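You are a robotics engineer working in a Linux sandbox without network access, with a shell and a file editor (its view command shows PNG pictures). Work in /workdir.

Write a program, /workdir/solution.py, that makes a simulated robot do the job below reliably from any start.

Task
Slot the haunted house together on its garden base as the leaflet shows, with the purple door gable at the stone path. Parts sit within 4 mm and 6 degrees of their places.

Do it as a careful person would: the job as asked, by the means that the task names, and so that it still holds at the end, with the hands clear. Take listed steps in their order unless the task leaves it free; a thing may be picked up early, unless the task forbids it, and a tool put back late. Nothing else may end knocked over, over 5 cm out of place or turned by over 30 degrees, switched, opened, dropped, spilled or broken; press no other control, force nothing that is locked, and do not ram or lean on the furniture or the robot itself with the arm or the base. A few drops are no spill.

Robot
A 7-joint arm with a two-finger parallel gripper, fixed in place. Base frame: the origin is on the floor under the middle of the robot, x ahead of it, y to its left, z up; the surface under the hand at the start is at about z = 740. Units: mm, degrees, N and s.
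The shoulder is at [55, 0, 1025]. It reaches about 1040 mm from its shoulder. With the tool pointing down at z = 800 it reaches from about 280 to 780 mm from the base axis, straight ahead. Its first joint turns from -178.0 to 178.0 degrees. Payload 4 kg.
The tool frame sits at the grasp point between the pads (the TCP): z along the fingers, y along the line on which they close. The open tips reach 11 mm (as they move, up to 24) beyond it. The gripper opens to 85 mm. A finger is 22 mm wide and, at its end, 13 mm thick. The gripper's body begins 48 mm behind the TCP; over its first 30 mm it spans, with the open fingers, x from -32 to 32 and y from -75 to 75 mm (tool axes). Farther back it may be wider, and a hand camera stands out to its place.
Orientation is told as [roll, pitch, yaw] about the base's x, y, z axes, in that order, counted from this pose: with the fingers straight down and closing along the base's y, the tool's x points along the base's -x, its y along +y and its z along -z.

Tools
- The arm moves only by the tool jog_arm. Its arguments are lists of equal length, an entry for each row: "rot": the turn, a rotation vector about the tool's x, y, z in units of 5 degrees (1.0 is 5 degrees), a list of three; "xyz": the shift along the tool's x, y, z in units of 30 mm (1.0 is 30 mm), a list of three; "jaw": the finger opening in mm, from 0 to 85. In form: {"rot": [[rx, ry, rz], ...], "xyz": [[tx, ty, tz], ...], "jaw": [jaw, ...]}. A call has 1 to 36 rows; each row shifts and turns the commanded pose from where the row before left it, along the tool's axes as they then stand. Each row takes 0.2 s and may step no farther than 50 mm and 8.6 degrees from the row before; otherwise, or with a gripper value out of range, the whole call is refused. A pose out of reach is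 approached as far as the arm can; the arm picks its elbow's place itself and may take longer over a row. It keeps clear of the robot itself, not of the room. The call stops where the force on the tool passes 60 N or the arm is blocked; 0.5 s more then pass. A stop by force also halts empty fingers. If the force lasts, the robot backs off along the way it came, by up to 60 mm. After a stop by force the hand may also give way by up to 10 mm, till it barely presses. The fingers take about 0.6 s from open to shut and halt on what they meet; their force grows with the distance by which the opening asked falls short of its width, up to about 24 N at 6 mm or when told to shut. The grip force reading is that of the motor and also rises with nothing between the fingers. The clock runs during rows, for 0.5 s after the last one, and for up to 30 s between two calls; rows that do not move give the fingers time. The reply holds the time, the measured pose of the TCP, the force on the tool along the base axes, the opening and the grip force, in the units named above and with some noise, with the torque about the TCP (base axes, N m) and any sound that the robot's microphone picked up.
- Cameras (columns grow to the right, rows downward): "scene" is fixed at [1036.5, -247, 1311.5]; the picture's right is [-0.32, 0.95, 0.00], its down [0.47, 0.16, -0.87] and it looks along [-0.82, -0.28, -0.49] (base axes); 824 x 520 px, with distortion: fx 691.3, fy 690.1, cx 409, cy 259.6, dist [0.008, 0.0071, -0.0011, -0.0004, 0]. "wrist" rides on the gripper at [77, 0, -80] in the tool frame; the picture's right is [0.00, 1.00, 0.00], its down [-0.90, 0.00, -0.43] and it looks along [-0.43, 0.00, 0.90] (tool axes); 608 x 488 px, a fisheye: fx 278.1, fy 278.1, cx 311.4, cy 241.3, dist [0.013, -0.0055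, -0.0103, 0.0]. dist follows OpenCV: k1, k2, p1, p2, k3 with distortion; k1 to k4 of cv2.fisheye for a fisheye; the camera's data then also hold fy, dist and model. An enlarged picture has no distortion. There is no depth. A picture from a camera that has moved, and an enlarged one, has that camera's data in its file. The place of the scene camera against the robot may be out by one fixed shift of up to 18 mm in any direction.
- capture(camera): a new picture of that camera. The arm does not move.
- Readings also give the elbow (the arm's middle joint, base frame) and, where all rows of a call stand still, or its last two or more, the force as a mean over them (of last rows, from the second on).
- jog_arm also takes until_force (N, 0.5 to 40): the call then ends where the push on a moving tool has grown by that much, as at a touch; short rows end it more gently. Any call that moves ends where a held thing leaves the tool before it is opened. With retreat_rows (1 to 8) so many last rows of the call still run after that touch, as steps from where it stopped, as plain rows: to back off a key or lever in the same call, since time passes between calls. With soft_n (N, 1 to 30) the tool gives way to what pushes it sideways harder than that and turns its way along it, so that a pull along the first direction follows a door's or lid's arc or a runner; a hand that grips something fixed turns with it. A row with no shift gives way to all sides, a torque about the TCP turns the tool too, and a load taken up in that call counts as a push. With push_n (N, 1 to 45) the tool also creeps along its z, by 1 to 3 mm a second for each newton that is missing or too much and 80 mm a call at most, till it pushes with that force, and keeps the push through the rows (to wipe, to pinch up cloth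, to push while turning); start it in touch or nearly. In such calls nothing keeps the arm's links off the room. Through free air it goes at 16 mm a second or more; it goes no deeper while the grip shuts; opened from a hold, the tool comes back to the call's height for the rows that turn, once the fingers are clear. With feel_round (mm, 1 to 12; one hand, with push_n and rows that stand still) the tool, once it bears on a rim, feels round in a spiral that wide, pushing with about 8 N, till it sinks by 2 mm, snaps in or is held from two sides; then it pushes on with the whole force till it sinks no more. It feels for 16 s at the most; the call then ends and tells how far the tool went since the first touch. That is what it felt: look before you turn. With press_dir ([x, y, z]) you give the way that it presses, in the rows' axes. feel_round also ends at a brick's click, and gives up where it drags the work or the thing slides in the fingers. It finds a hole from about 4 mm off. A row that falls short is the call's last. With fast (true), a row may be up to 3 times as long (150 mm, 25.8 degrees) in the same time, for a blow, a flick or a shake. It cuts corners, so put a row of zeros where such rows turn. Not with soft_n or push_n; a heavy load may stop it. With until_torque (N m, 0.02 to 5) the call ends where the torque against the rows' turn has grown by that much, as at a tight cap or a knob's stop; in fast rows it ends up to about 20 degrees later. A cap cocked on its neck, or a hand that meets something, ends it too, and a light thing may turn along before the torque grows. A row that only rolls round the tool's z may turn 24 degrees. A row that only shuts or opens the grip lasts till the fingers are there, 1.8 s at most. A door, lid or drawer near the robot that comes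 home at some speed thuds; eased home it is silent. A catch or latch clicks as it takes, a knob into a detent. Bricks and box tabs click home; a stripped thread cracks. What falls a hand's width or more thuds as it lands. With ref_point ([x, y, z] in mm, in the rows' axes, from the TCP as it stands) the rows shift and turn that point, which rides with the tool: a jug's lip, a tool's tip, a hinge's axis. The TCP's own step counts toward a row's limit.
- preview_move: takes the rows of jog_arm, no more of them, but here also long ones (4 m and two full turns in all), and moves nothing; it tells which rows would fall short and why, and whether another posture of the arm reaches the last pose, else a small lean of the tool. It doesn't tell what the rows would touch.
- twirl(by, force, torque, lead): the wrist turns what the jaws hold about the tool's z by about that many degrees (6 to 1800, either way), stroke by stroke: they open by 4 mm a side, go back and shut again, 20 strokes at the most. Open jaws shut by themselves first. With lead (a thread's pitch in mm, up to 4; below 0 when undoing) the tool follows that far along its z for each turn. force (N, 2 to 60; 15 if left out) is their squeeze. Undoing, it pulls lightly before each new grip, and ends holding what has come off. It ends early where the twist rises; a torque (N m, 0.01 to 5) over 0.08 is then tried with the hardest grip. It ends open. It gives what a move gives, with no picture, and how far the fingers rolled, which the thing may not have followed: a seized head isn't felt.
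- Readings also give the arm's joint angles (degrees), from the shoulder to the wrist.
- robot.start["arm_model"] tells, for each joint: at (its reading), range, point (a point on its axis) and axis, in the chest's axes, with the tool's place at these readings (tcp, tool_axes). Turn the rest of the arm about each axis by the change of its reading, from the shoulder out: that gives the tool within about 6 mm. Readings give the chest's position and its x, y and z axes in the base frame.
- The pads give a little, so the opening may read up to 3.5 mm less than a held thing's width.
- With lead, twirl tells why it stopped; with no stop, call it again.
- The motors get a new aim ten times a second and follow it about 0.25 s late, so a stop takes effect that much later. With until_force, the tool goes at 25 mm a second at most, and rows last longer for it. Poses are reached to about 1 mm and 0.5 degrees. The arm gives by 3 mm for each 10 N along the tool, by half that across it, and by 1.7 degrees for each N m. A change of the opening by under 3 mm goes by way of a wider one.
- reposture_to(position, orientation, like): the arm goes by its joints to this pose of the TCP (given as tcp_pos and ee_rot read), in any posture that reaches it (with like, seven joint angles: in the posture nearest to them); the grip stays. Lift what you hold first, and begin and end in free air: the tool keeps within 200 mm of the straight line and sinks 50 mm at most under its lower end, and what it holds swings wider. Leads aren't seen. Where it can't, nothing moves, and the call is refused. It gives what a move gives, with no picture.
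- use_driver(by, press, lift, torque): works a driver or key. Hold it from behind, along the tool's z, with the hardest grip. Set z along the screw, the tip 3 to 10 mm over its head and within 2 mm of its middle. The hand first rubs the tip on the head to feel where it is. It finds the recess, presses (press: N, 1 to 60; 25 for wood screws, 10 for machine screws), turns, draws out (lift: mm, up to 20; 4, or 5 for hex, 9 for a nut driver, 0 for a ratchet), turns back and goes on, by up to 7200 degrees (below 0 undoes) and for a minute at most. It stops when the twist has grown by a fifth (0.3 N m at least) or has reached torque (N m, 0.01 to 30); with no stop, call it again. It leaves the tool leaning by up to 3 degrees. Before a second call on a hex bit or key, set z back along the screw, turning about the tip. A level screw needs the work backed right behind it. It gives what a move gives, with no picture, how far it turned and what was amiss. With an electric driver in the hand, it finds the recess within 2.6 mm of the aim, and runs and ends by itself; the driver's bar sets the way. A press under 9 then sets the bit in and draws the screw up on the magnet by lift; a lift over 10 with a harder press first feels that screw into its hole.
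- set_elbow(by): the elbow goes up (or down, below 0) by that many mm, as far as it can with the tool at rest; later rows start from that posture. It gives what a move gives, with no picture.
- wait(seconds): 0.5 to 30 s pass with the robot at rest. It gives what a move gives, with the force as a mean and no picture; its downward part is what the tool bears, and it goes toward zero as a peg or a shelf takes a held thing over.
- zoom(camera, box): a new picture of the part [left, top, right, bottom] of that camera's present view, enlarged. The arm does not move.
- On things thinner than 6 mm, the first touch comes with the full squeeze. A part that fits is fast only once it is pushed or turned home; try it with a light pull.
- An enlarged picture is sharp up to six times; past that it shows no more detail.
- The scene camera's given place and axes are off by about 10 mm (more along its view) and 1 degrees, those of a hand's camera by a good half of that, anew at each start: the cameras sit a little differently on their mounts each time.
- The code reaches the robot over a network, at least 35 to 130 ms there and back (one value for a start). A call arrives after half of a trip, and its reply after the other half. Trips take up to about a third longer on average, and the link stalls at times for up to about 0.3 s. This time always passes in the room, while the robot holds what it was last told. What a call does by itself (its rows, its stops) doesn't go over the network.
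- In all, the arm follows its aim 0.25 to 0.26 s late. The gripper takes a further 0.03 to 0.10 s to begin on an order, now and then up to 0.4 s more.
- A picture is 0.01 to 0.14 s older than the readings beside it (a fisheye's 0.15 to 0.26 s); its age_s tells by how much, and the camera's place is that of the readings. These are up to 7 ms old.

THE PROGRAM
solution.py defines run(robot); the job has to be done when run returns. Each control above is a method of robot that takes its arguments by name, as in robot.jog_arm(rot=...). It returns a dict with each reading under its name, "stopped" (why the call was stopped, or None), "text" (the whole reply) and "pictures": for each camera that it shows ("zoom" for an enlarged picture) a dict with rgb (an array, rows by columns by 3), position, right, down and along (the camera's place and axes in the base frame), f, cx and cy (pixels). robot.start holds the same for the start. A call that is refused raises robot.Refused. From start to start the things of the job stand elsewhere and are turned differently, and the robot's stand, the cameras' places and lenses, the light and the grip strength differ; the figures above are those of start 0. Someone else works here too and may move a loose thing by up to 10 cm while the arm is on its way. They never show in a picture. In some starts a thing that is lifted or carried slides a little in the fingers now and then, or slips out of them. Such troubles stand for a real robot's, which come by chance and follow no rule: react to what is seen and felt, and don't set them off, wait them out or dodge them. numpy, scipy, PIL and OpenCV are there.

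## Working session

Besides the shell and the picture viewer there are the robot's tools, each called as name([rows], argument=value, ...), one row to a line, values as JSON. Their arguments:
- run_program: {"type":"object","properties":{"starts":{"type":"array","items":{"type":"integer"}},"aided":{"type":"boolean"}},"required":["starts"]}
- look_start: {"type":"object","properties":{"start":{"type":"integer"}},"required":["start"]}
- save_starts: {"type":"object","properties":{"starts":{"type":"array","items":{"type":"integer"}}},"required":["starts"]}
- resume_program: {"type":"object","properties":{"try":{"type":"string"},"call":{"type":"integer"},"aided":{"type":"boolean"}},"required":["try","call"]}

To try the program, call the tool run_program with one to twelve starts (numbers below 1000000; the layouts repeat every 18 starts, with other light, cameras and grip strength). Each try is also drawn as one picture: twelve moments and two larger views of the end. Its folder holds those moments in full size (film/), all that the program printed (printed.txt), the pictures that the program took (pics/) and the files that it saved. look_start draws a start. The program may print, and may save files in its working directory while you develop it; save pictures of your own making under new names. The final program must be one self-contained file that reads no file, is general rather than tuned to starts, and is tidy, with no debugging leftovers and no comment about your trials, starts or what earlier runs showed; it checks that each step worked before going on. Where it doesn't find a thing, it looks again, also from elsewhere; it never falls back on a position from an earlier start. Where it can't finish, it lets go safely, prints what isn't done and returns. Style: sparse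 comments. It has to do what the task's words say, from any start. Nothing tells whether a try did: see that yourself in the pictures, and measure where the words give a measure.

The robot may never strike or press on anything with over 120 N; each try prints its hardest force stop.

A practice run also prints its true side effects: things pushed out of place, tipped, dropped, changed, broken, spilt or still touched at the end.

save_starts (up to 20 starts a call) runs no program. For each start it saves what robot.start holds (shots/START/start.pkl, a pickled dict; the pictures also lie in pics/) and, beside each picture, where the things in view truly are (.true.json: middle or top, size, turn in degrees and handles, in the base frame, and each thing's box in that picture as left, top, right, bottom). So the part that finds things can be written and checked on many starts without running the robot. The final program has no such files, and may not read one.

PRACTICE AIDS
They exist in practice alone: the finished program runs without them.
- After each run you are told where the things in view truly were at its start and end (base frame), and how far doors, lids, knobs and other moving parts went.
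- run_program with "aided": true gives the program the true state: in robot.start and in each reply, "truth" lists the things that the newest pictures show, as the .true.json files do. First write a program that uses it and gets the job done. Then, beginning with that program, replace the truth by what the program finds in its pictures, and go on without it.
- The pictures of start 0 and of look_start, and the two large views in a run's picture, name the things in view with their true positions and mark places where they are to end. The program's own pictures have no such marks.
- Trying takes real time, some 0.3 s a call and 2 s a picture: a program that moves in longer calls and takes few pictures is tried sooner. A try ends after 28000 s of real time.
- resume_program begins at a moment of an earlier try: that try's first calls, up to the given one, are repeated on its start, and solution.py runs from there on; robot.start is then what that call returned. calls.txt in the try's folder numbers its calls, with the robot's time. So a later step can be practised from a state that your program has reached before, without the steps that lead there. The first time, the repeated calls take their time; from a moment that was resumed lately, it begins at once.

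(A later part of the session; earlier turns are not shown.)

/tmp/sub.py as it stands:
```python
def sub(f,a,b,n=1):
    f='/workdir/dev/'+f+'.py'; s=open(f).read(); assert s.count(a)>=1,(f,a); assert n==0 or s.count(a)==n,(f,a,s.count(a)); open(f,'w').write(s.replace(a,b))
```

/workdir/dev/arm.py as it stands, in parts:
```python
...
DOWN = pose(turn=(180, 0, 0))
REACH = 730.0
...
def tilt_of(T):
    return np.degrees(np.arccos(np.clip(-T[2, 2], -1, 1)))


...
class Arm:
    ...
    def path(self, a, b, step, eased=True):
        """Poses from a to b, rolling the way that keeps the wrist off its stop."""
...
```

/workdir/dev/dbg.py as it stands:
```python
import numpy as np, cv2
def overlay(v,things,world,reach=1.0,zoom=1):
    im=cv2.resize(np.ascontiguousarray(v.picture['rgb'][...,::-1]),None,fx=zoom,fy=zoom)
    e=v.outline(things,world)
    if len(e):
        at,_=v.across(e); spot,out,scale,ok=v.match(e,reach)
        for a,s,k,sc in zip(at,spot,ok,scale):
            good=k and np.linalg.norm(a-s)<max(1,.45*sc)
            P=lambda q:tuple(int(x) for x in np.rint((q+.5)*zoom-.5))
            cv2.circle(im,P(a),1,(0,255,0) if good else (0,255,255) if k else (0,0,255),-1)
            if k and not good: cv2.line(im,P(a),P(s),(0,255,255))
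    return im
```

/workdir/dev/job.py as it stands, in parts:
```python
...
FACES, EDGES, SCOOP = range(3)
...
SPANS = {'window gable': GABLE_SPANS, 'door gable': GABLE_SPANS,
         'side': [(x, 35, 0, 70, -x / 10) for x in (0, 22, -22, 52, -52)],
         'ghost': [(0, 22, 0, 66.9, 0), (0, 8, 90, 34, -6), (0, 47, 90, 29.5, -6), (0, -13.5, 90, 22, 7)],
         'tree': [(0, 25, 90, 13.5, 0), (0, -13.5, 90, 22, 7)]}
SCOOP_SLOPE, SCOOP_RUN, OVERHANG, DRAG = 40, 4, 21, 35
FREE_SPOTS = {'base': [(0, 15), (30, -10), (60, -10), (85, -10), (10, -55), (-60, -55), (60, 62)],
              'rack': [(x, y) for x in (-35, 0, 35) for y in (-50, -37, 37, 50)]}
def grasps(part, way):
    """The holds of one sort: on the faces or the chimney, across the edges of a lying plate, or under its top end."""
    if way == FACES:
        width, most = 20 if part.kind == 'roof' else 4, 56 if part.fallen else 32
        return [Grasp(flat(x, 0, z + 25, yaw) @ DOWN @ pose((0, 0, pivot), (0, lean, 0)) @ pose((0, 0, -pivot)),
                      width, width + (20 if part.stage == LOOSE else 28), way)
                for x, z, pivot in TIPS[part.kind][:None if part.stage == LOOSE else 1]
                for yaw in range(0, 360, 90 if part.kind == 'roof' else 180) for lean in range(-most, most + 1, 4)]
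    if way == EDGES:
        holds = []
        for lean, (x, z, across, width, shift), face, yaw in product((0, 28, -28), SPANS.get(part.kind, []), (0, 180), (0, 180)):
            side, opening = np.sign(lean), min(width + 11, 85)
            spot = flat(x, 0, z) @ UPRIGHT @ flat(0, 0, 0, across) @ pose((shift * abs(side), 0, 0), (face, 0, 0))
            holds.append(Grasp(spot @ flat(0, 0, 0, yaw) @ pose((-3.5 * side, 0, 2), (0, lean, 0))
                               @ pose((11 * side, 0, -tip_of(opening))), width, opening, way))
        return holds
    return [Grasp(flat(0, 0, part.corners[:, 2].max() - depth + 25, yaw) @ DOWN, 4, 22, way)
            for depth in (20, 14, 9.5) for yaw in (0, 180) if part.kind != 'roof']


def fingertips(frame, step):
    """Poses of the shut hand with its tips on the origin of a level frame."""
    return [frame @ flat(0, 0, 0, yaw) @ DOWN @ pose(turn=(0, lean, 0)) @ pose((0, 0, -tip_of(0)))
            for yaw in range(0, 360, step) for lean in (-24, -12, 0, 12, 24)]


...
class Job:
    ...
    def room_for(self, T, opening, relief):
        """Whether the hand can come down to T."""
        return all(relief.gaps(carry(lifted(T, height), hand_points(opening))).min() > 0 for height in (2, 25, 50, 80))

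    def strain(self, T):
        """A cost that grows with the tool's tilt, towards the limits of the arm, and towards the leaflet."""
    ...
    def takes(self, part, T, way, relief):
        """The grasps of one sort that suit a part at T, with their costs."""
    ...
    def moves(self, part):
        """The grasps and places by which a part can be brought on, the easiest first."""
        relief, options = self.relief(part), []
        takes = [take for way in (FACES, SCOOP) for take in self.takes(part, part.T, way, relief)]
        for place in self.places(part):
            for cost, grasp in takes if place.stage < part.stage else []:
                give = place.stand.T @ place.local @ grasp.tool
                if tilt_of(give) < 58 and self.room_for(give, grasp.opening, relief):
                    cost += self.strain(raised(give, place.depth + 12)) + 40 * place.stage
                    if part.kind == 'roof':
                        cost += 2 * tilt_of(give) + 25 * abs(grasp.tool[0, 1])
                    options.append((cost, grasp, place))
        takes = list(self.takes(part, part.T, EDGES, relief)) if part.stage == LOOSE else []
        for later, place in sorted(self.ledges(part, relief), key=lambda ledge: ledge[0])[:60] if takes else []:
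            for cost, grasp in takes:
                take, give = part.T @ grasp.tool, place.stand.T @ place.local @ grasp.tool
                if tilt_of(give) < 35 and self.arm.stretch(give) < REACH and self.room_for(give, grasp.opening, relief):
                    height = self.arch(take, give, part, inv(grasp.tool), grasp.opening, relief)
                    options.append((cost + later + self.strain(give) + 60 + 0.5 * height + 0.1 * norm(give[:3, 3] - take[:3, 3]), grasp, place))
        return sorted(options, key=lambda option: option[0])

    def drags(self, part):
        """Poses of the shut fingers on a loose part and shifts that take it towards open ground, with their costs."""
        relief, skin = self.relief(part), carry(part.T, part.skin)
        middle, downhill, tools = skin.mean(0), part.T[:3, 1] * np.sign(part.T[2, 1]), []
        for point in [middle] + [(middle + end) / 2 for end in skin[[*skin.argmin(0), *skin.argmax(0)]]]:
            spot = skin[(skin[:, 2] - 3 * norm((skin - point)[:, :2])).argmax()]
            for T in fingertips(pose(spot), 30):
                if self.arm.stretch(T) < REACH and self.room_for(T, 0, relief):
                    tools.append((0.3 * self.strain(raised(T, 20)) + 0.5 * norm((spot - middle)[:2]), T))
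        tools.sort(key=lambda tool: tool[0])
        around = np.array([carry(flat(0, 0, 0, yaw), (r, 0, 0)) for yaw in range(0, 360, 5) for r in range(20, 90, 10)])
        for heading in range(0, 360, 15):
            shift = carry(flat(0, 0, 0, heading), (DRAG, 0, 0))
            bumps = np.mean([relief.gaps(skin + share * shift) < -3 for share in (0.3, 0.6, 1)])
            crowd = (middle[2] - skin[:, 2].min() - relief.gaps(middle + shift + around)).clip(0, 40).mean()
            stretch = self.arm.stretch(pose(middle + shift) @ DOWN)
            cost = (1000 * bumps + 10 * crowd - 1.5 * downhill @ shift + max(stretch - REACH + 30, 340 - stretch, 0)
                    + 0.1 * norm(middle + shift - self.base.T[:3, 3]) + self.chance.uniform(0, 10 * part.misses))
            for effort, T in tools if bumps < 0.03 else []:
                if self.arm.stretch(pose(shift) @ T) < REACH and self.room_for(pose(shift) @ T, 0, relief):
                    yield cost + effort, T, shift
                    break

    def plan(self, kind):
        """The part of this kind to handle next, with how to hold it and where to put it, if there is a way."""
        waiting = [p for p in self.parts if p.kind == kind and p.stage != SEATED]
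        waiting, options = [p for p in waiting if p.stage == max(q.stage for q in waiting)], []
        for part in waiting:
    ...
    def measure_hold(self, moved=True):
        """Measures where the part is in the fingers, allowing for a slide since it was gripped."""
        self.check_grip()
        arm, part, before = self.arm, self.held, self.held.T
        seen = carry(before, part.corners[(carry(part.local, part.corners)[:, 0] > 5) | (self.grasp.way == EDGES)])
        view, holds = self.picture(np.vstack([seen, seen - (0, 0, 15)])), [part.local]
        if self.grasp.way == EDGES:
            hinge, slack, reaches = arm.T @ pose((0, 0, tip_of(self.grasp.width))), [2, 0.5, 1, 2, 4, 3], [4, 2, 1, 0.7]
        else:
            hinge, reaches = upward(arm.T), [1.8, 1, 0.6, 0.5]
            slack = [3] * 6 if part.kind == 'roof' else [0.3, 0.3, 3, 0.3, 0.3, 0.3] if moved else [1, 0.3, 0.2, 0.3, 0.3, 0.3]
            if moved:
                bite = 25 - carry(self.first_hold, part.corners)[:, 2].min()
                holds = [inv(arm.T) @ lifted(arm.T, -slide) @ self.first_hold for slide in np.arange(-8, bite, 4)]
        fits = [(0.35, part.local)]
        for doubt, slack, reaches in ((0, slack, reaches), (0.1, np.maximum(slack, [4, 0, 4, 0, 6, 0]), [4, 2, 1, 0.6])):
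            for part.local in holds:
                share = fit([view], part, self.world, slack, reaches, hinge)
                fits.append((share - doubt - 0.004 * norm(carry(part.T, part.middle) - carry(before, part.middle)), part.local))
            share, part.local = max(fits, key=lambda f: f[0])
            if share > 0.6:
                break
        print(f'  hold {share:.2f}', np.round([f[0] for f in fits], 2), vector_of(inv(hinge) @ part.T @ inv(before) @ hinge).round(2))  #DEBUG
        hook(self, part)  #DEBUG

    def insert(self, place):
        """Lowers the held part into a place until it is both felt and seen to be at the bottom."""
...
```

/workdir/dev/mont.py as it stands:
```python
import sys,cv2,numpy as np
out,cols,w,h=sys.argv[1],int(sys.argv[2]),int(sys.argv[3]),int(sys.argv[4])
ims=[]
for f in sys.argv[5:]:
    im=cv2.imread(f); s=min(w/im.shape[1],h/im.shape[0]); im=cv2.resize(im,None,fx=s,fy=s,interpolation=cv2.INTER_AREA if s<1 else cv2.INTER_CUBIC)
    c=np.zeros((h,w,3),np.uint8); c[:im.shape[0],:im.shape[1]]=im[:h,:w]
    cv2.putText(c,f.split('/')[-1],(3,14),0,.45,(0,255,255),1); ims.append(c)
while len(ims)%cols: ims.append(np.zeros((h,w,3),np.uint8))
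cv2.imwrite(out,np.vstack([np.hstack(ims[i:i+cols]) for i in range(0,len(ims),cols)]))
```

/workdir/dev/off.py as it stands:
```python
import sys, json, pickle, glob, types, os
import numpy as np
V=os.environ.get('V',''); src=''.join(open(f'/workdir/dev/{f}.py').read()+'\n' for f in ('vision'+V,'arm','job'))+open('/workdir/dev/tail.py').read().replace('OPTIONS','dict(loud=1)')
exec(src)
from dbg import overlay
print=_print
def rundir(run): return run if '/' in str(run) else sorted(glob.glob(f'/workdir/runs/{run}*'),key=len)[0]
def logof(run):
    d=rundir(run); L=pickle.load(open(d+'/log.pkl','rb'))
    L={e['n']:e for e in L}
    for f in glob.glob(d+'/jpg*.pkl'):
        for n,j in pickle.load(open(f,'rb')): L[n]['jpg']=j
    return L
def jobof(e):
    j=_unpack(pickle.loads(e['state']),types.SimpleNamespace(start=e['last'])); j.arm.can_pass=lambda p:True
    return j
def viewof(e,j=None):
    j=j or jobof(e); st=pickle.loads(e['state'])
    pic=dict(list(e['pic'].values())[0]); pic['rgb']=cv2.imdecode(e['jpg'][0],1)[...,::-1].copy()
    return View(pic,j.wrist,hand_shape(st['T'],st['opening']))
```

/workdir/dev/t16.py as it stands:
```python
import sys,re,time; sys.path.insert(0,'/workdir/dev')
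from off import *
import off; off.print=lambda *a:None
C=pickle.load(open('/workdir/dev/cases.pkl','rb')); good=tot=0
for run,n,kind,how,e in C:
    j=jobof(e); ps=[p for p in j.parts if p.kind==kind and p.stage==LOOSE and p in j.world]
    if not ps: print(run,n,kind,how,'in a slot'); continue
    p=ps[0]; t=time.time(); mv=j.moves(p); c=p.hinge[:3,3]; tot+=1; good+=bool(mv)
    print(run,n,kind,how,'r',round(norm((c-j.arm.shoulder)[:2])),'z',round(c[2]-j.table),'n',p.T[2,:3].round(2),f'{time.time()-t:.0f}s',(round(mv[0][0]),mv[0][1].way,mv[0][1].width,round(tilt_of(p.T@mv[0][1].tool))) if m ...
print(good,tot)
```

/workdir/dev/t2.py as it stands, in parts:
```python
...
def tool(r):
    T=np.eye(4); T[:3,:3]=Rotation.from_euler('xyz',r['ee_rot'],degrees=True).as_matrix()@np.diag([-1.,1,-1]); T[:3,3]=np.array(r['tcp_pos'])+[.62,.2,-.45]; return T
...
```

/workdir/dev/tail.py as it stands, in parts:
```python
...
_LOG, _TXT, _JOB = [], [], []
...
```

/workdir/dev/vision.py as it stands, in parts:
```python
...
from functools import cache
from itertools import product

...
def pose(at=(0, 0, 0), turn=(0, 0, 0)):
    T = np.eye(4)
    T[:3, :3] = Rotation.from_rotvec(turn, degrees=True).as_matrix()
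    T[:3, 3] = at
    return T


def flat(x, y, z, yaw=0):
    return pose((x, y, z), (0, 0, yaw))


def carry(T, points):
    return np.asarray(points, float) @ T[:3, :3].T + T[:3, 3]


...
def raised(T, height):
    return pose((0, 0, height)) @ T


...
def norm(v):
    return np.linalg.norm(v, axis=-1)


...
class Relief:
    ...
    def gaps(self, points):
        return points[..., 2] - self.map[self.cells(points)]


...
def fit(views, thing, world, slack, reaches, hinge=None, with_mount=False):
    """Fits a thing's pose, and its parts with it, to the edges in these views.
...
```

View /workdir/dev/m.png

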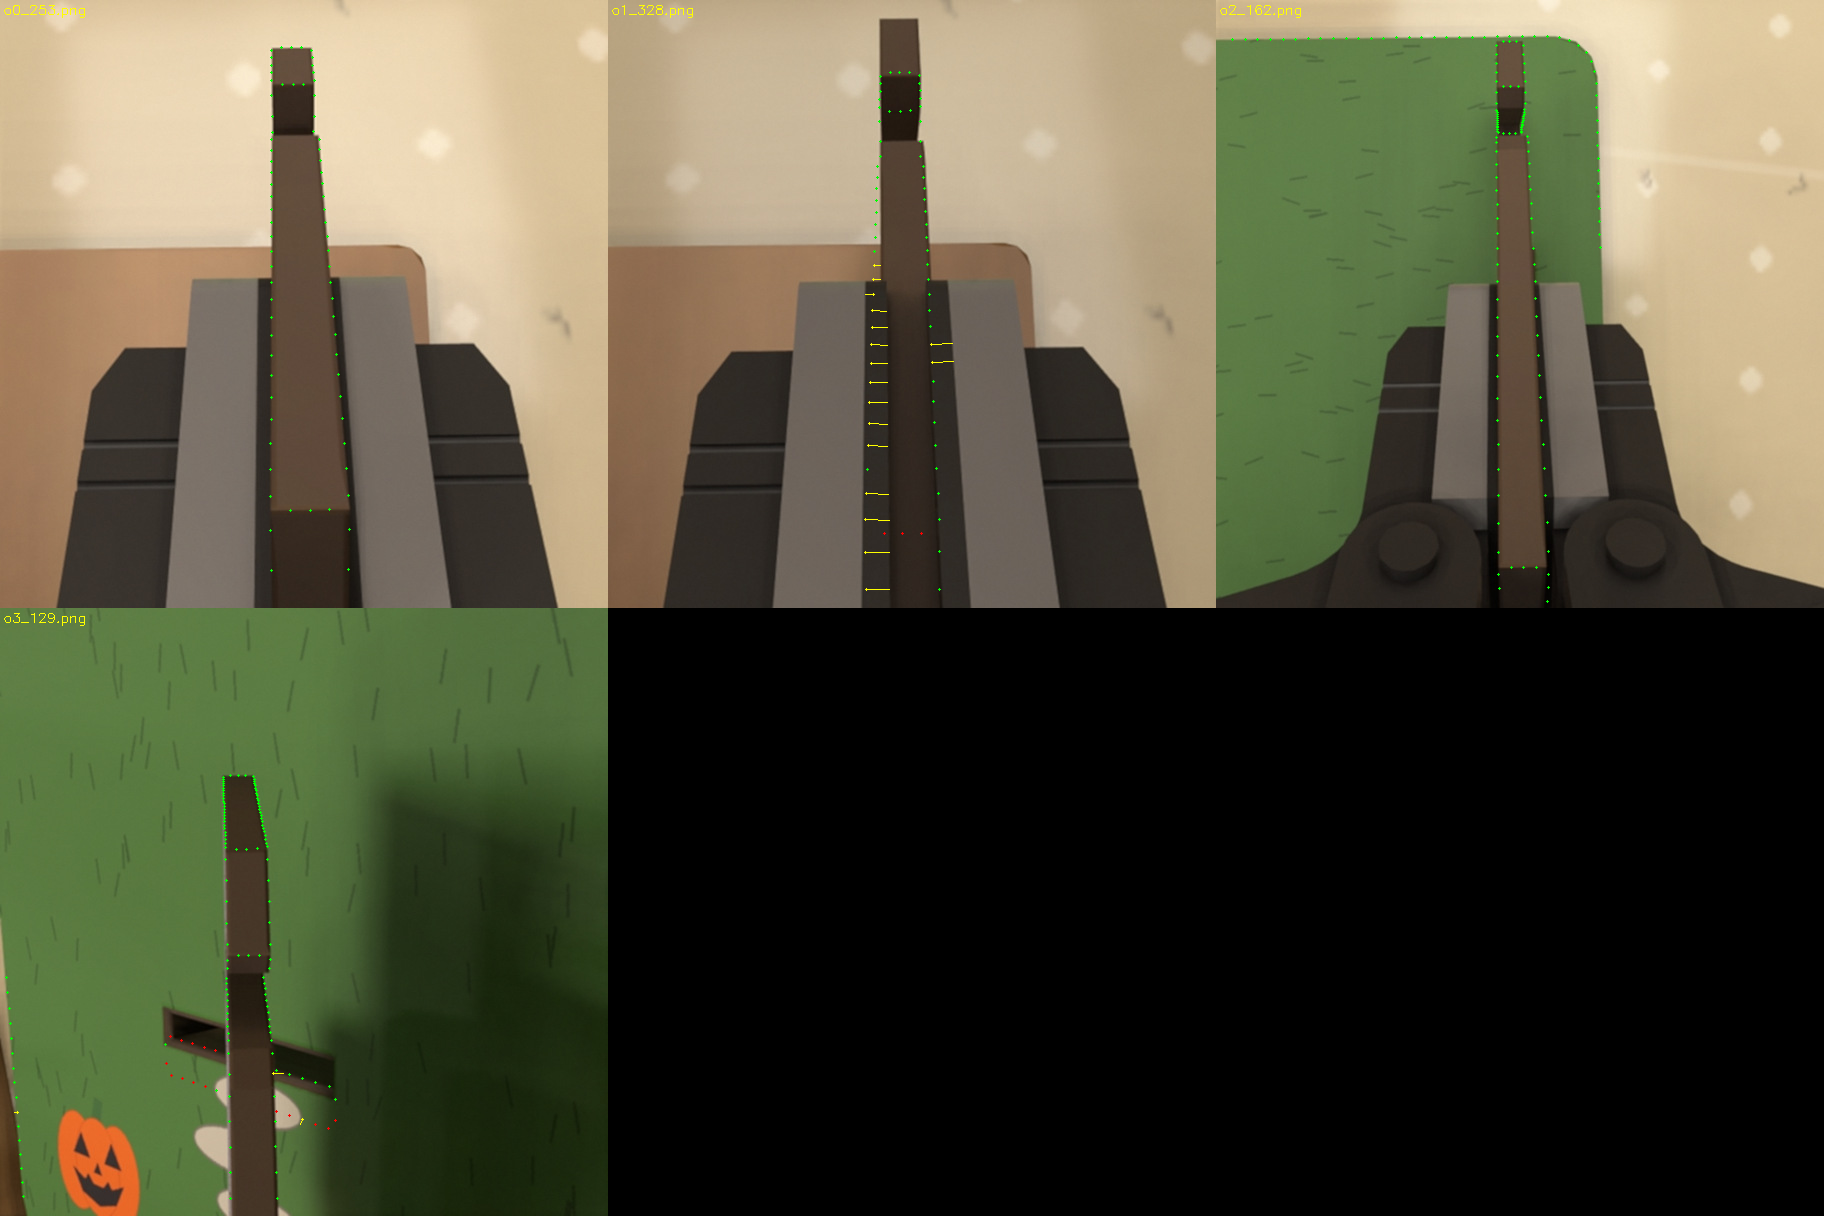

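```bash
cd /workdir; export OMP_NUM_THREADS=1; cat > /tmp/e.py <<'E'
exec(open('/tmp/sub.py').read())
sub('job','''        for doubt, slack, reaches in ((0, slack, reaches), (0.1, np.maximum(slack, [4, 0, 4, 0, 6, 0]), [4, 2, 1, 0.6])):
            for part.local in holds:
                share = fit([view], part, self.world, slack, reaches, hinge)
                fits.append((share - doubt - 0.004 * norm(carry(part.T, part.middle) - carry(before, part.middle)), part.local))
            share, part.local = max(fits, key=lambda f: f[0])
            if share > 0.6:
                break
''','''        for doubt, turns, slack, reaches in ((0, [0], slack, reaches),
                                             (0.1, [-10, 0, 10], np.maximum(slack, [4, 0, 4, 0, 6, 0]), [4, 2, 1, 0.6])):
            for hold, turn in product(holds, turns):
                part.local = pose((0, 0, 14), (0, turn, 0)) @ pose((0, 0, -14)) @ hold
                share = fit([view], part, self.world, slack, reaches, hinge)
                fits.append((share - doubt - 0.004 * norm(carry(part.T, part.middle) - carry(before, part.middle)), part.local))
            share, part.local = max(fits, key=lambda f: f[0])
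            if share > 0.74:
                break
''')
E
python3 /tmp/e.py; cat > dev/t18.py <<'E'
import sys,time; sys.path.insert(0,'/workdir/dev')
from off import *
import off
L=logof(sys.argv[1])
for n in map(int,sys.argv[2:]):
    e=L[n]; j=jobof(e); v=viewof(e,j); j.picture=lambda p=None:v
    off._LOG[:]=[e]; t=time.time(); j.measure_hold(True); print(n,round(time.time()-t,1))
E
python3 dev/t18.py 022_start123 328 332 347 360 384 | cut -c1-420
```

```text
  hold 0.80 [ 0.35  0.5   0.6   0.6   0.48  0.46  0.63  0.42  0.41  0.39  0.41  0.32  0.38  0.36  0.31  0.43  0.73  0.63  0.51  0.79  0.59  0.63  0.8   0.6   0.51  0.5   0.59  0.43  0.72  0.63  0.72  0.69  0.75
  0.71  0.67  0.74  0.46  0.48  0.73  0.28  0.26  0.72  0.33  0.28  0.45  0.29  0.29  0.38  0.22  0.23  0.36 -0.22  0.27  0.37  0.25  0.16  0.38] [ 3.37  0.33 -6.21 -0.45  9.78  0.23]
     truth: est-true [2.6 0.5 9.6] tilt est/true 9.7 12 <<<<<
328 6.6
  hold 0.73 [0.35 0.61 0.61 0.61 0.72 0.73 0.65 0.65 0.44 0.45 0.46 0.34 0.2  0.35 0.33 0.45 0.3  0.36 0.44 0.49 0.43 0.4  0.48 0.46 0.59 0.62 0.35 0.36 0.62 0.46 0.41 0.59 0.48 0.44 0.48 0.44 0.43 0.47 0.49
 0.13 0.56 0.51 0.39 0.43 0.41 0.27 0.45 0.43 0.23 0.47 0.39 0.05 0.25 0.39 0.27 0.25 0.36] [ 0.04  0.76  0.06 -0.89 -0.08  0.52]
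     truth: est-true [7.6 0.6 8.3] tilt est/true 0.3 12 <<<<<
332 6.9
  hold 0.71 [0.35 0.61 0.62 0.62 0.71 0.69 0.52 0.51 0.36 0.44 0.44 0.44 0.38 0.35 0.34 0.45 0.32 0.43 0.43 0.49 0.45 0.43 0.43 0.45 0.63 0.36 0.39 0.64 0.62 0.36 0.36 0.61 0.47 0.36 0.32 0.44 0.36 0.41 0.45
 0.11 0.35 0.49 0.06 0.46 0.05 0.44 0.29 0.42 0.18 0.22 0.39 0.13 0.29 0.38 0.34 0.33 0.38] [ 0.15  0.82 -1.02 -0.95 -0.16  0.56]
     truth: est-true [6.8 0.7 6.2] tilt est/true 0.9 11 <<<<<
347 6.6
  hold 0.69 [0.35 0.62 0.62 0.62 0.62 0.69 0.52 0.52 0.4  0.43 0.44 0.44 0.43 0.38 0.35 0.35 0.29 0.37 0.52 0.48 0.47 0.42 0.48 0.47 0.56 0.41 0.48 0.57 0.61 0.47 0.44 0.59 0.46 0.45 0.59 0.49 0.41 0.39 0.44
 0.37 0.36 0.51 0.32 0.45 0.5  0.25 0.27 0.41 0.35 0.31 0.39 0.47 0.19 0.36 0.31 0.1  0.39] [-0.18 -0.04 -0.98  0.02  0.13  0.02]
     truth: est-true [6.8 0.6 5.3] tilt est/true 0.3 10 <<<<<
360 6.6
  hold 0.62 [0.35 0.61 0.61 0.61 0.62 0.52 0.52 0.52 0.38 0.45 0.44 0.44 0.43 0.35 0.37 0.44 0.27 0.33 0.39 0.44 0.44 0.42 0.48 0.38 0.59 0.46 0.45 0.57 0.62 0.48 0.44 0.6  0.46 0.27 0.6  0.48 0.4  0.42 0.52
 0.28 0.42 0.47 0.36 0.45 0.47 0.26 0.34 0.54 0.23 0.29 0.39 0.34 0.23 0.38 0.3  0.27 0.35] [ 9.85  0.04 -5.46 -0.29 10.84  0.2 ]
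     truth: est-true [ 7.3 -0.3  2.8] tilt est/true 10.8 10 <<<<<
384 7.0
```

```bash
cd /workdir; grep -H " hold " runs/019*/dbg.txt runs/021*/dbg.txt | awk '{print $4}' | sort | uniq -c | awk '{printf "%s:%s ", $2,$1}'; echo; grep -H " hold 0.[3-6]\| hold 0.7[0-4]" runs/019*/dbg.txt runs/021*/dbg.txt | cut -c1-60 | head -50
```

```text
0.00:1 0.04:1 0.06:3 0.07:2 0.12:2 0.13:1 0.14:1 0.16:1 0.19:1 0.29:1 0.39:1 0.41:1 0.44:1 0.53:1 0.54:2 0.55:1 0.56:1 0.59:1 0.61:3 0.62:1 0.63:1 0.64:3 0.65:3 0.66:7 0.68:2 0.69:3 0.70:5 0.71:4 0.72:4 0.73:5 0.74:5 0.75:11 0.76:5 0.77:9 0.78:11 0.79:17 0.80:15 0.81:21 0.82:19 0.83:33 0.84:36 0.85:35 0.86:54 0.87:28 0.88:43 0.89:66 0.90:46 0.91:57 0.92:86 0.93:277 0.94:15 
runs/019_start109/dbg.txt:[88 167s]   hold 0.65 [0.45 0.48 0
runs/019_start109/dbg.txt:[112 201s]   hold 0.70 [0.7] [ 0.4
runs/019_start109/dbg.txt:[114 203s]   hold 0.71 [0.69 0.71 
runs/019_start109/dbg.txt:[119 211s]   hold 0.74 [0.73 0.73 
runs/019_start111/dbg.txt:[377 714s]   hold 0.74 [0.74] [ 0.
runs/019_start111/dbg.txt:[482 919s]   hold 0.63 [0.63] [-0.
runs/019_start111/dbg.txt:[484 921s]   hold 0.71 [0.29 0.46 
runs/019_start111/dbg.txt:[554 1060s]   hold 0.65 [0.44 0.63
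runs/019_start113/dbg.txt:[54 109s]   hold 0.73 [0.73] [ 0.0
runs/019_start113/dbg.txt:[378 685s]   hold 0.68 [0.68] [ 0.
runs/019_start113/dbg.txt:[380 687s]   hold 0.69 [0.32 0.46 
runs/019_start113/dbg.txt:[441 820s]   hold 0.73 [0.35 0.48 
runs/019_start113/dbg.txt:[445 827s]   hold 0.66 [0.35 0.48 
runs/019_start114/dbg.txt:[371 706s]   hold 0.71 [0.51 0.49 
runs/019_start114/dbg.txt:[376 719s]   hold 0.72 [0.5  0.5  
runs/019_start114/dbg.txt:[395 752s]   hold 0.66 [0.66] [-0.
runs/019_start114/dbg.txt:[397 754s]   hold 0.64 [0.44 0.45 
runs/019_start114/dbg.txt:[427 823s]   hold 0.72 [0.72] [ 0.
runs/019_start114/dbg.txt:[429 825s]   hold 0.73 [0.73] [ 0.
runs/019_start114/dbg.txt:[460 893s]   hold 0.64 [0.38 0.47 
runs/019_start114/dbg.txt:[467 902s]   hold 0.54 [0.47 0.42 
runs/019_start115/dbg.txt:[352 815s]   hold 0.64 [0.64] [-0.
runs/019_start115/dbg.txt:[354 817s]   hold 0.61 [0.41 0.41 
runs/019_start115/dbg.txt:[385 885s]   hold 0.59 [0.59] [ 0.
runs/019_start115/dbg.txt:[409 934s]   hold 0.39 [0.19 0.35 
runs/019_start115/dbg.txt:[411 936s]   hold 0.54 [0.44 0.54 
runs/019_start115/dbg.txt:[416 950s]   hold 0.69 [0.69 0.64 
runs/019_start115/dbg.txt:[425 958s]   hold 0.69 [0.69 0.67 
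runs/019_start116/dbg.txt:[35 68s]   hold 0.53 [0.34 0.44 0.
runs/019_start116/dbg.txt:[39 72s]   hold 0.44 [0.35 0.39 0.
runs/019_start116/dbg.txt:[83 133s]   hold 0.41 [0.28 0.29 0
runs/019_start116/dbg.txt:[92 143s]   hold 0.70 [0.3  0.32 0
runs/019_start116/dbg.txt:[97 149s]   hold 0.72 [0.32 0.34 0
runs/019_start116/dbg.txt:[104 168s]   hold 0.74 [0.25 0.32 
runs/019_start116/dbg.txt:[125 200s]   hold 0.66 [0.66] [ 0.
runs/019_start116/dbg.txt:[746 1076s]   hold 0.62 [0.54 0.62
runs/019_start116/dbg.txt:[752 1093s]   hold 0.66 [0.59 0.66
runs/019_start116/dbg.txt:[795 1132s]   hold 0.66 [0.66 0.66
runs/019_start116/dbg.txt:[1102 1666s]   hold 0.65 [0.65] [-
runs/019_start116/dbg.txt:[1104 1668s]   hold 0.66 [0.66] [-
runs/019_start116/dbg.txt:[2004 3041s]   hold 0.61 [0.61] [0
runs/019_start119/dbg.txt:[35 67s]   hold 0.56 [0.43 0.36 0.
runs/019_start119/dbg.txt:[283 514s]   hold 0.55 [0.39 0.28 
runs/019_start119/dbg.txt:[288 528s]   hold 0.61 [0.44 0.38 
runs/019_start119/dbg.txt:[298 537s]   hold 0.70 [0.42 0.48 
runs/019_start119/dbg.txt:[318 568s]   hold 0.66 [0.66] [ 0.
runs/019_start119/dbg.txt:[320 570s]   hold 0.70 [0.3  0.42 
runs/019_start121/dbg.txt:[277 518s]   hold 0.70 [0.7] [ 0.1
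runs/019_start121/dbg.txt:[279 520s]   hold 0.68 [0.44 0.51 
runs/019_start121/dbg.txt:[309 582s]   hold 0.73 [0.73] [-0.
```

```bash
cd /workdir; export OMP_NUM_THREADS=1; cp dev/job_v8.py dev/job.py; cat dev/cases.py; time python3 dev/t16.py 2>&1 | cut -c1-150
```

```text
"""collects the states after each first successful inspect that follows a drop"""
import sys,re; sys.path.insert(0,'/workdir/dev')
from off import *
out=[]
for d in sorted(glob.glob('/workdir/runs/0[12]*')):
    if not os.path.exists(d+'/dbg.txt') or d.split('/')[-1]<'015': continue
    txt=open(d+'/dbg.txt').read().split('\n')
    if not any('inspect' in l for l in txt): continue
    L={e['n']:e for e in pickle.load(open(d+'/log.pkl','rb'))}; fresh=False
    for k,line in enumerate(txt):
        if 'slipped' in line or 'left the tool' in line: fresh='nat' if 'left the tool' in line else 'sab'
        m=re.match(r'\[(\d+) \d+s\] inspect (\D+) (\S+)',line)
        if m and fresh and float(m[3])>=.55 and int(m[1])+1 in L:
            n=int(m[1]); e=L[n+1]
            try: j=jobof(e)
            except Exception as x: print(d,n,x); continue
            out.append((d.split('/')[-1],n,m[2],fresh,{k:e[k] for k in('state','last')})); fresh=False
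pickle.dump(out,open('/workdir/dev/cases.pkl','wb')); print(len(out))
015_start10 38 window gable nat r 622 z 18 n [ 0.  1. -0.] 1s (133, 1, 70.9, 0)
015_start10 60 window gable nat r 654 z 18 n [-0.  1. -0.] 1s (136, 1, 70.9, 0)
015_start10 84 window gable nat r 680 z 18 n [0. 1. 0.] 1s (139, 1, 70.9, 0)
015_start10 112 window gable nat r 736 z 16 n [ 0.26  0.97 -0.04] 1s (201, 1, 40, 34)
015_start17 213 ghost nat in a slot
015_start2 41 window gable nat r 618 z 18 n [0. 1. 0.] 3s (128, 1, 70.9, 0)
015_start2 129 window gable nat r 535 z 15 n [-0.16  0.98  0.07] 2s (140, 1, 70.9, 10)
015_start2 156 window gable nat r 536 z 15 n [-0.17  0.98  0.07] 2s (139, 1, 70.9, 10)
016_start11 44 window gable sab r 628 z 19 n [0. 1. 0.] 4s (124, 2, 4, 90)
016_start5 44 window gable sab r 597 z 18 n [0.01 1.   0.02] 1s (132, 1, 40, 1)
016_start7 43 window gable nat r 457 z 13 n [-0.    0.99 -0.17] 1s (148, 1, 40, 10)
017_start1 45 window gable sab r 604 z 57 n [-0.2  -0.82  0.54] 1s (68, 0, 4, 59)
017_start1 107 door gable sab r 689 z 83 n [-0. -0.  1.] 1s (9, 0, 4, 0)
017_start1 173 side sab r 584 z 17 n [ 0.   -0.91 -0.41] 0s NONE <<<<<<
017_start1 255 tree sab r 522 z 47 n [-0.17 -0.78  0.61] 1s (178, 1, 13.5, 14)
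017_start11 47 window gable sab r 617 z 12 n [-0.06  0.99 -0.16] 5s (141, 1, 70.9, 10)
017_start11 166 door gable sab in a slot
017_start11 197 side sab r 505 z 2 n [ 0.    1.   -0.01] 1s (166, 1, 70, 1)
017_start11 332 roof sab r 614 z 64 n [0.   0.02 1.  ] 1s (26, 0, 20, 1)
017_start11 392 ghost sab r 564 z 14 n [ 0.37  0.89 -0.26] 3s (184, 1, 34, 27)
017_start11 491 tree sab in a slot
017_start13 48 window gable sab r 654 z 11 n [ 0.   -0.99 -0.15] 1s (157, 1, 70.9, 8)
017_start13 143 door gable sab r 633 z 18 n [ 0.01  1.   -0.01] 0s (221, 1, 40, 1)
017_start13 934 side sab r 667 z 19 n [-0. -1. -0.] 1s (147, 1, 70, 0)
017_start13 1054 roof sab r 501 z 56 n [-0.13  0.01  0.99] 1s (12, 0, 20, 8)
017_start13 1115 ghost sab in a slot
017_start13 1148 tree sab r 561 z 32 n [ 0.9  -0.    0.43] 0s (46, 0, 4, 17)
017_start3 48 window gable sab r 616 z 83 n [-0.  0.  1.] 2s (18, 0, 4, 8)
017_start3 104 door gable sab r 690 z 60 n [ 0.   -0.77  0.63] 1s (36, 0, 4, 51)
017_start3 164 side sab in a slot
017_start3 225 roof sab in a slot
017_start3 259 ghost sab in a slot
017_start5 47 window gable sab r 733 z 14 n [-0.04 -0.98 -0.18] 0s (212, 1, 79.4, 18)
017_start5 136 door gable sab r 711 z 82 n [ 0. -0.  1.] 1s (16, 0, 4, 8)
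017_start5 197 side sab r 659 z 104 n [-0.45  0.67  0.59] 1s (81, 0, 4, 42)
017_start5 308 roof sab r 611 z 133 n [0.48 0.03 0.88] 2s (22, 0, 20, 29)
017_start5 370 ghost sab r 537 z 11 n [-0.29 -0.93 -0.22] 6s (151, 1, 34, 21)
017_start5 572 tree sab r 607 z 18 n [-0.01 -1.   -0.  ] 0s NONE <<<<<<
017_start6 45 window gable sab r 678 z 83 n [0. 0. 1.] 2s (48, 0, 4, 4)
017_start6 105 door gable sab r 598 z 18 n [-0. -1.  0.] 1s (137, 1, 70.9, 0)
017_start6 194 side sab in a slot
017_start6 226 ghost sab r 634 z 18 n [-0.01  1.    0.  ] 5s (144, 1, 66.9, 0)
017_start7 96 door gable sab r 708 z 83 n [0. 0. 1.] 2s (14, 0, 4, 8)
017_start7 249 ghost sab r 635 z 11 n [-0.24  0.95  0.21] 4s (158, 1, 29.5, 19)
017_start7 339 tree sab r 547 z 19 n [-0.17 -0.98 -0.04] 2s (171, 1, 22, 32)
017_start8 47 window gable sab r 695 z 3 n [-0. -1. -0.] 1s (248, 1, 79.4, 0)
017_start8 193 door gable sab r 717 z 83 n [-0.  0.  1.] 2s (20, 0, 4, 12)
017_start8 266 side sab r 662 z 52 n [-0. -0.  1.] 2s (6, 0, 4, 0)
019_start109 45 window gable sab in a slot
019_start109 188 ghost sab in a slot
019_start109 256 tree sab r 580 z 18 n [-0.01 -1.    0.02] 6s (137, 1, 13.5, 1)
019_start111 46 window gable sab r 624 z 2 n [-0.    1.    0.01] 2s (147, 1, 70.9, 0)
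019_start111 97 window gable nat r 605 z 18 n [-0.  1.  0.] 2s (113, 2, 4, 90)
019_start111 256 door gable nat r 696 z 56 n [-0.   -0.79  0.62] 1s (40, 0, 4, 52)
019_start111 313 side sab r 677 z 17 n [-0.  1.  0.] 1s (205, 1, 70, 0)
019_start111 506 tree sab r 577 z 17 n [-0.16 -0.95  0.26] 5s (145, 1, 13.5, 18)
019_start113 46 window gable sab r 595 z 17 n [ 0.  1. -0.] 1s (141, 1, 40, 0)
019_start113 156 side sab r 665 z 18 n [ 0. -1.  0.] 0s NONE <<<<<<
019_start113 402 tree sab r 663 z 18 n [ 0.19 -0.94  0.29] 2s (151, 1, 13.5, 20)
019_start114 46 window gable sab r 671 z 83 n [-0.  0.  1.] 3s (51, 0, 4, 8)
019_start114 102 door gable nat in a slot
019_start114 160 side sab r 629 z 18 n [-0. -1. -0.] 1s (231, 1, 70, 0)
019_start114 304 ghost sab r 570 z 14 n [ 0.01  0.93 -0.37] 11s (143, 1, 29.5, 22)
019_start114 333 ghost sab r 568 z 14 n [-0.01 -0.94 -0.35] 11s (143, 1, 29.5, 20)
019_start114 419 tree sab r 587 z 18 n [ 0.03 -1.    0.02] 5s (123, 1, 13.5, 2)
019_start115 48 window gable sab r 512 z 67 n [-0.  0.  1.] 2s (5, 0, 4, 0)
019_start115 126 side sab r 561 z 16 n [ 0.18 -0.97 -0.14] 0s NONE <<<<<<
019_start115 251 ghost sab r 676 z 15 n [-0.01  0.92 -0.38] 2s (221, 1, 22, 6)
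019_start115 375 tree sab r 415 z 47 n [0.01 0.79 0.61] 4s (166, 1, 13.5, 38)
019_start116 146 window gable nat in a slot
019_start116 711 window gable nat r 564 z 66 n [0.   0.64 0.77] 1s (36, 0, 4, 41)
019_start116 1845 door gable nat r 622 z 18 n [ 0.  1. -0.] 1s (200, 1, 40, 0)
019_start119 107 side sab r 449 z 18 n [-0.  1. -0.] 1s (196, 1, 70, 0)
019_start119 247 ghost sab r 561 z 11 n [ 0.02  0.96 -0.29] 11s (141, 1, 29.5, 17)
019_start121 47 window gable sab r 677 z 83 n [-0. -0.  1.] 2s (13, 0, 4, 4)
019_start121 127 side sab r 599 z 18 n [-0.  1. -0.] 0s (142, 1, 70, 0)
019_start121 301 tree sab r 615 z 26 n [ 1.    0.   -0.02] 0s (58, 0, 4, 43)
021_start123 68 window gable nat r 793 z 13 n [ 0.   -0.99 -0.16] 0s (253, 1, 40, 19)
021_start123 378 door gable nat r 786 z 15 n [-0.02  0.98 -0.19] 0s (322, 1, 40, 17)
63 67
real	2m31.201s
user	2m30.925s
sys	0m0.164s
```

```bash
cd /workdir; export OMP_NUM_THREADS=1; cat > /tmp/e.py <<'E'
exec(open('/tmp/sub.py').read())
sub('job','''SCOOP_SLOPE, SCOOP_RUN, OVERHANG, DRAG = 40, 4, 21, 35
''','''EDGE_LEANS = (0, 28, -28, 44, -44)
SCOOP_SLOPE, SCOOP_RUN, OVERHANG = 40, 4, 21
''')
sub('job','product((0, 28, -28), SPANS','product(EDGE_LEANS, SPANS')
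sub('job','pose((-3.5 * side, 0, 2), (0, lean, 0))','pose((lean / 6 - 8 * side, 0, 2), (0, lean, 0))')
sub('job','if tilt_of(give) < 35 and','if tilt_of(give) < 50 and')
sub('job','for lean in (-24, -12, 0, 12, 24)]','for lean in range(-36, 37, 12)]')
sub('job','''        for heading in range(0, 360, 15):
            shift = carry(flat(0, 0, 0, heading), (DRAG, 0, 0))
            bumps = np.mean([relief.gaps(skin + share * shift) < -3 for share in (0.3, 0.6, 1)])
            crowd = (middle[2] - skin[:, 2].min() - relief.gaps(middle + shift + around)).clip(0, 40).mean()
            stretch = self.arm.stretch(pose(middle + shift) @ DOWN)
            cost = (1000 * bumps + 10 * crowd - 1.5 * downhill @ shift + max(stretch - REACH + 30, 340 - stretch, 0)
                    + 0.1 * norm(middle + shift - self.base.T[:3, 3]) + self.chance.uniform(0, 10 * part.misses))
            for effort, T in tools if bumps < 0.03 else []:
                if self.arm.stretch(pose(shift) @ T) < REACH and self.room_for(pose(shift) @ T, 0, relief):
                    yield cost + effort, T, shift
                    break
''','''        for heading in range(0, 360, 15):
            open_for, fitting = 0, tools
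            for length in range(10, 100, 10):
                shift = carry(flat(0, 0, 0, heading), (length, 0, 0))
                bumps = np.mean(relief.gaps(skin + shift) < -3)
                fitting = list(dropwhile(lambda tool: not usable(pose(shift) @ tool[1]), fitting))
                if bumps > 0.04 or not fitting or open_for > 1:
                    break
                ways = any(any(self.takes(part, pose(shift) @ part.T, way, relief)) for way in (EDGES, SCOOP, FACES))
                open_for = (open_for + 1) * ways
                crowd = (middle[2] - skin[:, 2].min() - relief.gaps(middle + shift + around)).clip(0, 40).mean()
                stretch = self.arm.stretch(pose(middle + shift) @ DOWN)
                yield (fitting[0][0] + 1000 * bumps + 10 * crowd - 150 * open_for + abs(length - 35) - 50 * downhill @ shift / length
                       + max(stretch - REACH + 30, 340 - stretch, 0) + 0.1 * norm(middle + shift - self.base.T[:3, 3])
                       + self.chance.uniform(0, 10 * part.misses)), fitting[0][1], shift
''')
sub('job','''        relief, skin = self.relief(part), carry(part.T, part.skin)
        middle, downhill''','''        def usable(T):
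            return self.arm.stretch(T) < REACH and self.room_for(T, 0, relief)

        relief, skin = self.relief(part), carry(part.T, part.skin)
        middle, downhill''')
sub('job','''            for T in fingertips(pose(spot), 30):
                if self.arm.stretch(T) < REACH and self.room_for(T, 0, relief):
                    tools.append((0.3 * self.strain(raised(T, 20)) + 0.5 * norm((spot - middle)[:2]), T))
''','''            tools += [(0.3 * self.strain(raised(T, 20)) + 0.5 * norm((spot - middle)[:2]), T)
                      for T in fingertips(pose(spot), 30) if usable(T)]
''')
sub('vision','from itertools import product','from itertools import dropwhile, product')
E
python3 /tmp/e.py; time python3 dev/t15.py 017_start1 173 017_start5 572 019_start113 156 019_start115 126 021_start123 68 021_start123 378; grep -n "inspect\|drag " runs/021_start123/dbg.txt | cut -c1-150
```

```text
017_start1 173 side 112 12.4 moves 0 [(21, 75), (22, 90), (25, 60), (25, 75), (26, 90), (29, 75)] [ 0.   -0.91 -0.41]
017_start5 572 ghost 0 0.4 moves 0 [] [-0. -1. -0.]
017_start5 572 tree 71 3.1 moves 0 [(-269, 165), (-265, 180), (-263, -165), (-262, 150), (-261, -150), (-257, 135)] [-0.01 -1.   -0.  ]
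019_start113 156 side 81 5.9 moves 0 [(-276, 60), (-272, 75), (-268, 105), (-267, 30), (-266, 0), (-266, 45)] [ 0. -1.  0.]
019_start115 126 side 46 3.2 moves 0 [(-225, 45), (-225, 30), (-221, 60), (-220, 0), (-215, 15), (-215, 75)] [ 0.18 -0.97 -0.14]
021_start123 68 window gable 48 2.1 moves 6 [(-144, -150), (-142, -90), (-142, -135), (-141, -165), (-141, -75), (-138, -105)] [ 0.   -0.99 -0.16]
021_start123 378 door gable 48 2.1 moves 2 [(-128, -150), (-127, -90), (-125, -165), (-125, -135), (-125, -75), (-124, -105)] [-0.02  0.98 -0.19]
29:[68 154s] inspect window gable 0.90 [ 347.2 -739.   752.1] [[-0.02, 0.16, -0.99], [0.13, -0.98, -0.16]]
31:[68 154s] drag window gable 20 134 [-25. -25.   0.] [ -1.  11.   4. -13. -22. -59.]
35:[91 223s] inspect window gable 0.77 [ 328.6 -765.7  749.7] [[-0.02, 0.13, -0.99], [0.29, -0.95, -0.13]]
37:[91 223s] drag window gable 22 139 [-34.  -9.   0.] [ -3.  11.   3. -13. -22. -59.]
41:[114 293s] inspect window gable 0.86 [ 301.8 -770.5  749.6] [[0.02, -0.13, 0.99], [0.53, -0.84, -0.12]]
43:[114 293s] drag window gable 24 138 [-34.   9.   0.] [ -6.  10.   3. -13. -22. -59.]
47:[137 363s] inspect window gable 0.77 [ 274.  -766.2  748.8] [[-0.02, 0.14, -0.99], [0.54, -0.83, -0.13]]
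49:[137 363s] drag window gable 20 133 [-34.   9.   0.] [ -6.  10.   4. -13. -22. -59.]
53:[160 424s] inspect window gable 0.73 [ 243.6 -761.3  749.6] [[-0.01, 0.14, -0.99], [0.56, -0.82, -0.12]]
55:[160 424s] drag window gable 23 109 [-35.   0.   0.] [ -7.   9.   3.  -9.  -9. -90.]
59:[183 491s] inspect window gable 0.86 [ 210.3 -762.9  748.7] [[-0.03, -0.16, 0.99], [0.6, -0.79, -0.11]]
61:[183 491s] drag window gable 24 93 [-35.   0.   0.] [ -7.   9.   3.  -9.  -9. -90.]
65:[206 559s] inspect window gable 0.79 [ 176.8 -763.5  748. ] [[0.02, 0.16, -0.99], [0.63, -0.77, -0.11]]
67:[206 559s] drag window gable 24 86 [-34.   9.   0.] [ -8.   9.   3.  -9.  -9. -90.]
71:[229 629s] inspect window gable 0.81 [ 147.2 -758.2  741.4] [[0.0, 0.0, 1.0], [0.61, -0.79, 0.0]]
82:[254 678s] inspect window gable 0.88 [ 236.8 -685.   757.4] [[-0.0, 0.0, 1.0], [-1.0, -0.05, -0.0]]
93:[278 725s] inspect window gable 0.92 [ 342.7 -594.9  757.1] [[-0.0, 0.0, 1.0], [0.37, 0.93, -0.0]]
156:[378 930s] inspect door gable 0.83 [ 510.3 -644.1  754. ] [[0.06, -0.18, 0.98], [0.19, -0.96, -0.19]]
158:[378 930s] drag door gable 19 141 [-25. -25.   0.] [ -2.  11.   4. -13. -22. -59.]
162:[401 1000s] inspect door gable 0.88 [ 486.3 -674.5  751.9] [[0.04, -0.14, 0.99], [0.18, -0.97, -0.15]]
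164:[401 1000s] drag door gable 24 135 [-35.   0.   0.] [ -2.  11.   4. -13. -22. -59.]
168:[424 1070s] inspect door gable 0.88 [ 454.6 -678.8  751.3] [[0.03, -0.14, 0.99], [0.1, -0.98, -0.14]]
170:[424 1070s] drag door gable 19 140 [  9. -34.   0.] [ -1.  11.   4. -13. -22. -59.]
174:[447 1139s] inspect door gable 0.73 [ 466.  -712.9  741.4] [[-0.0, 0.03, 1.0], [0.12, -0.99, 0.03]]
176:[447 1139s] drag door gable 12 184 [34.  9.  0.] [ -1.   9.   2. -13. -22. -59.]
181:[470 1209s] inspect door gable 0.61 [ 502.1 -706.9  741.2] [[0.0, -0.0, 1.0], [0.11, -0.99, -0.0]]
183:[470 1209s] drag door gable 17 155 [-35.   0.   0.] [ -1.   9.   2. -13. -22. -59.]
187:[493 1289s] inspect door gable 0.84 [ 470.2 -708.   741.2] [[-0.0, 0.02, 1.0], [0.08, -1.0, 0.02]]
189:[493 1289s] drag door gable 13 179 [-25. -25.   0.] [ -1.   9.   2.  -6. -23. -30.]
193:[516 1362s] inspect door gable 0.86 [ 450.5 -733.5  741.5] [[0.0, 0.0, 1.0], [0.08, -1.0, 0.0]]
195:[516 1362s] drag door gable 18 168 [ 0. 35.  0.] [ -1.   9.   2. -13. -22. -59.]
199:[539 1434s] inspect door gable 0.78 [ 451.7 -703.3  741.7] [[0.0, 0.01, 1.0], [0.1, -0.99, 0.01]]
201:[539 1434s] drag door gable 10 161 [ -9. -34.   0.] [ -1.   9.   2. -13. -22. -59.]
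205:[562 1504s] inspect door gable 0.82 [ 444.4 -739.   742. ] [[-0.0, -0.02, -1.0], [0.09, -1.0, 0.02]]
real	0m34.481s
user	0m33.684s
sys	0m0.329s
```

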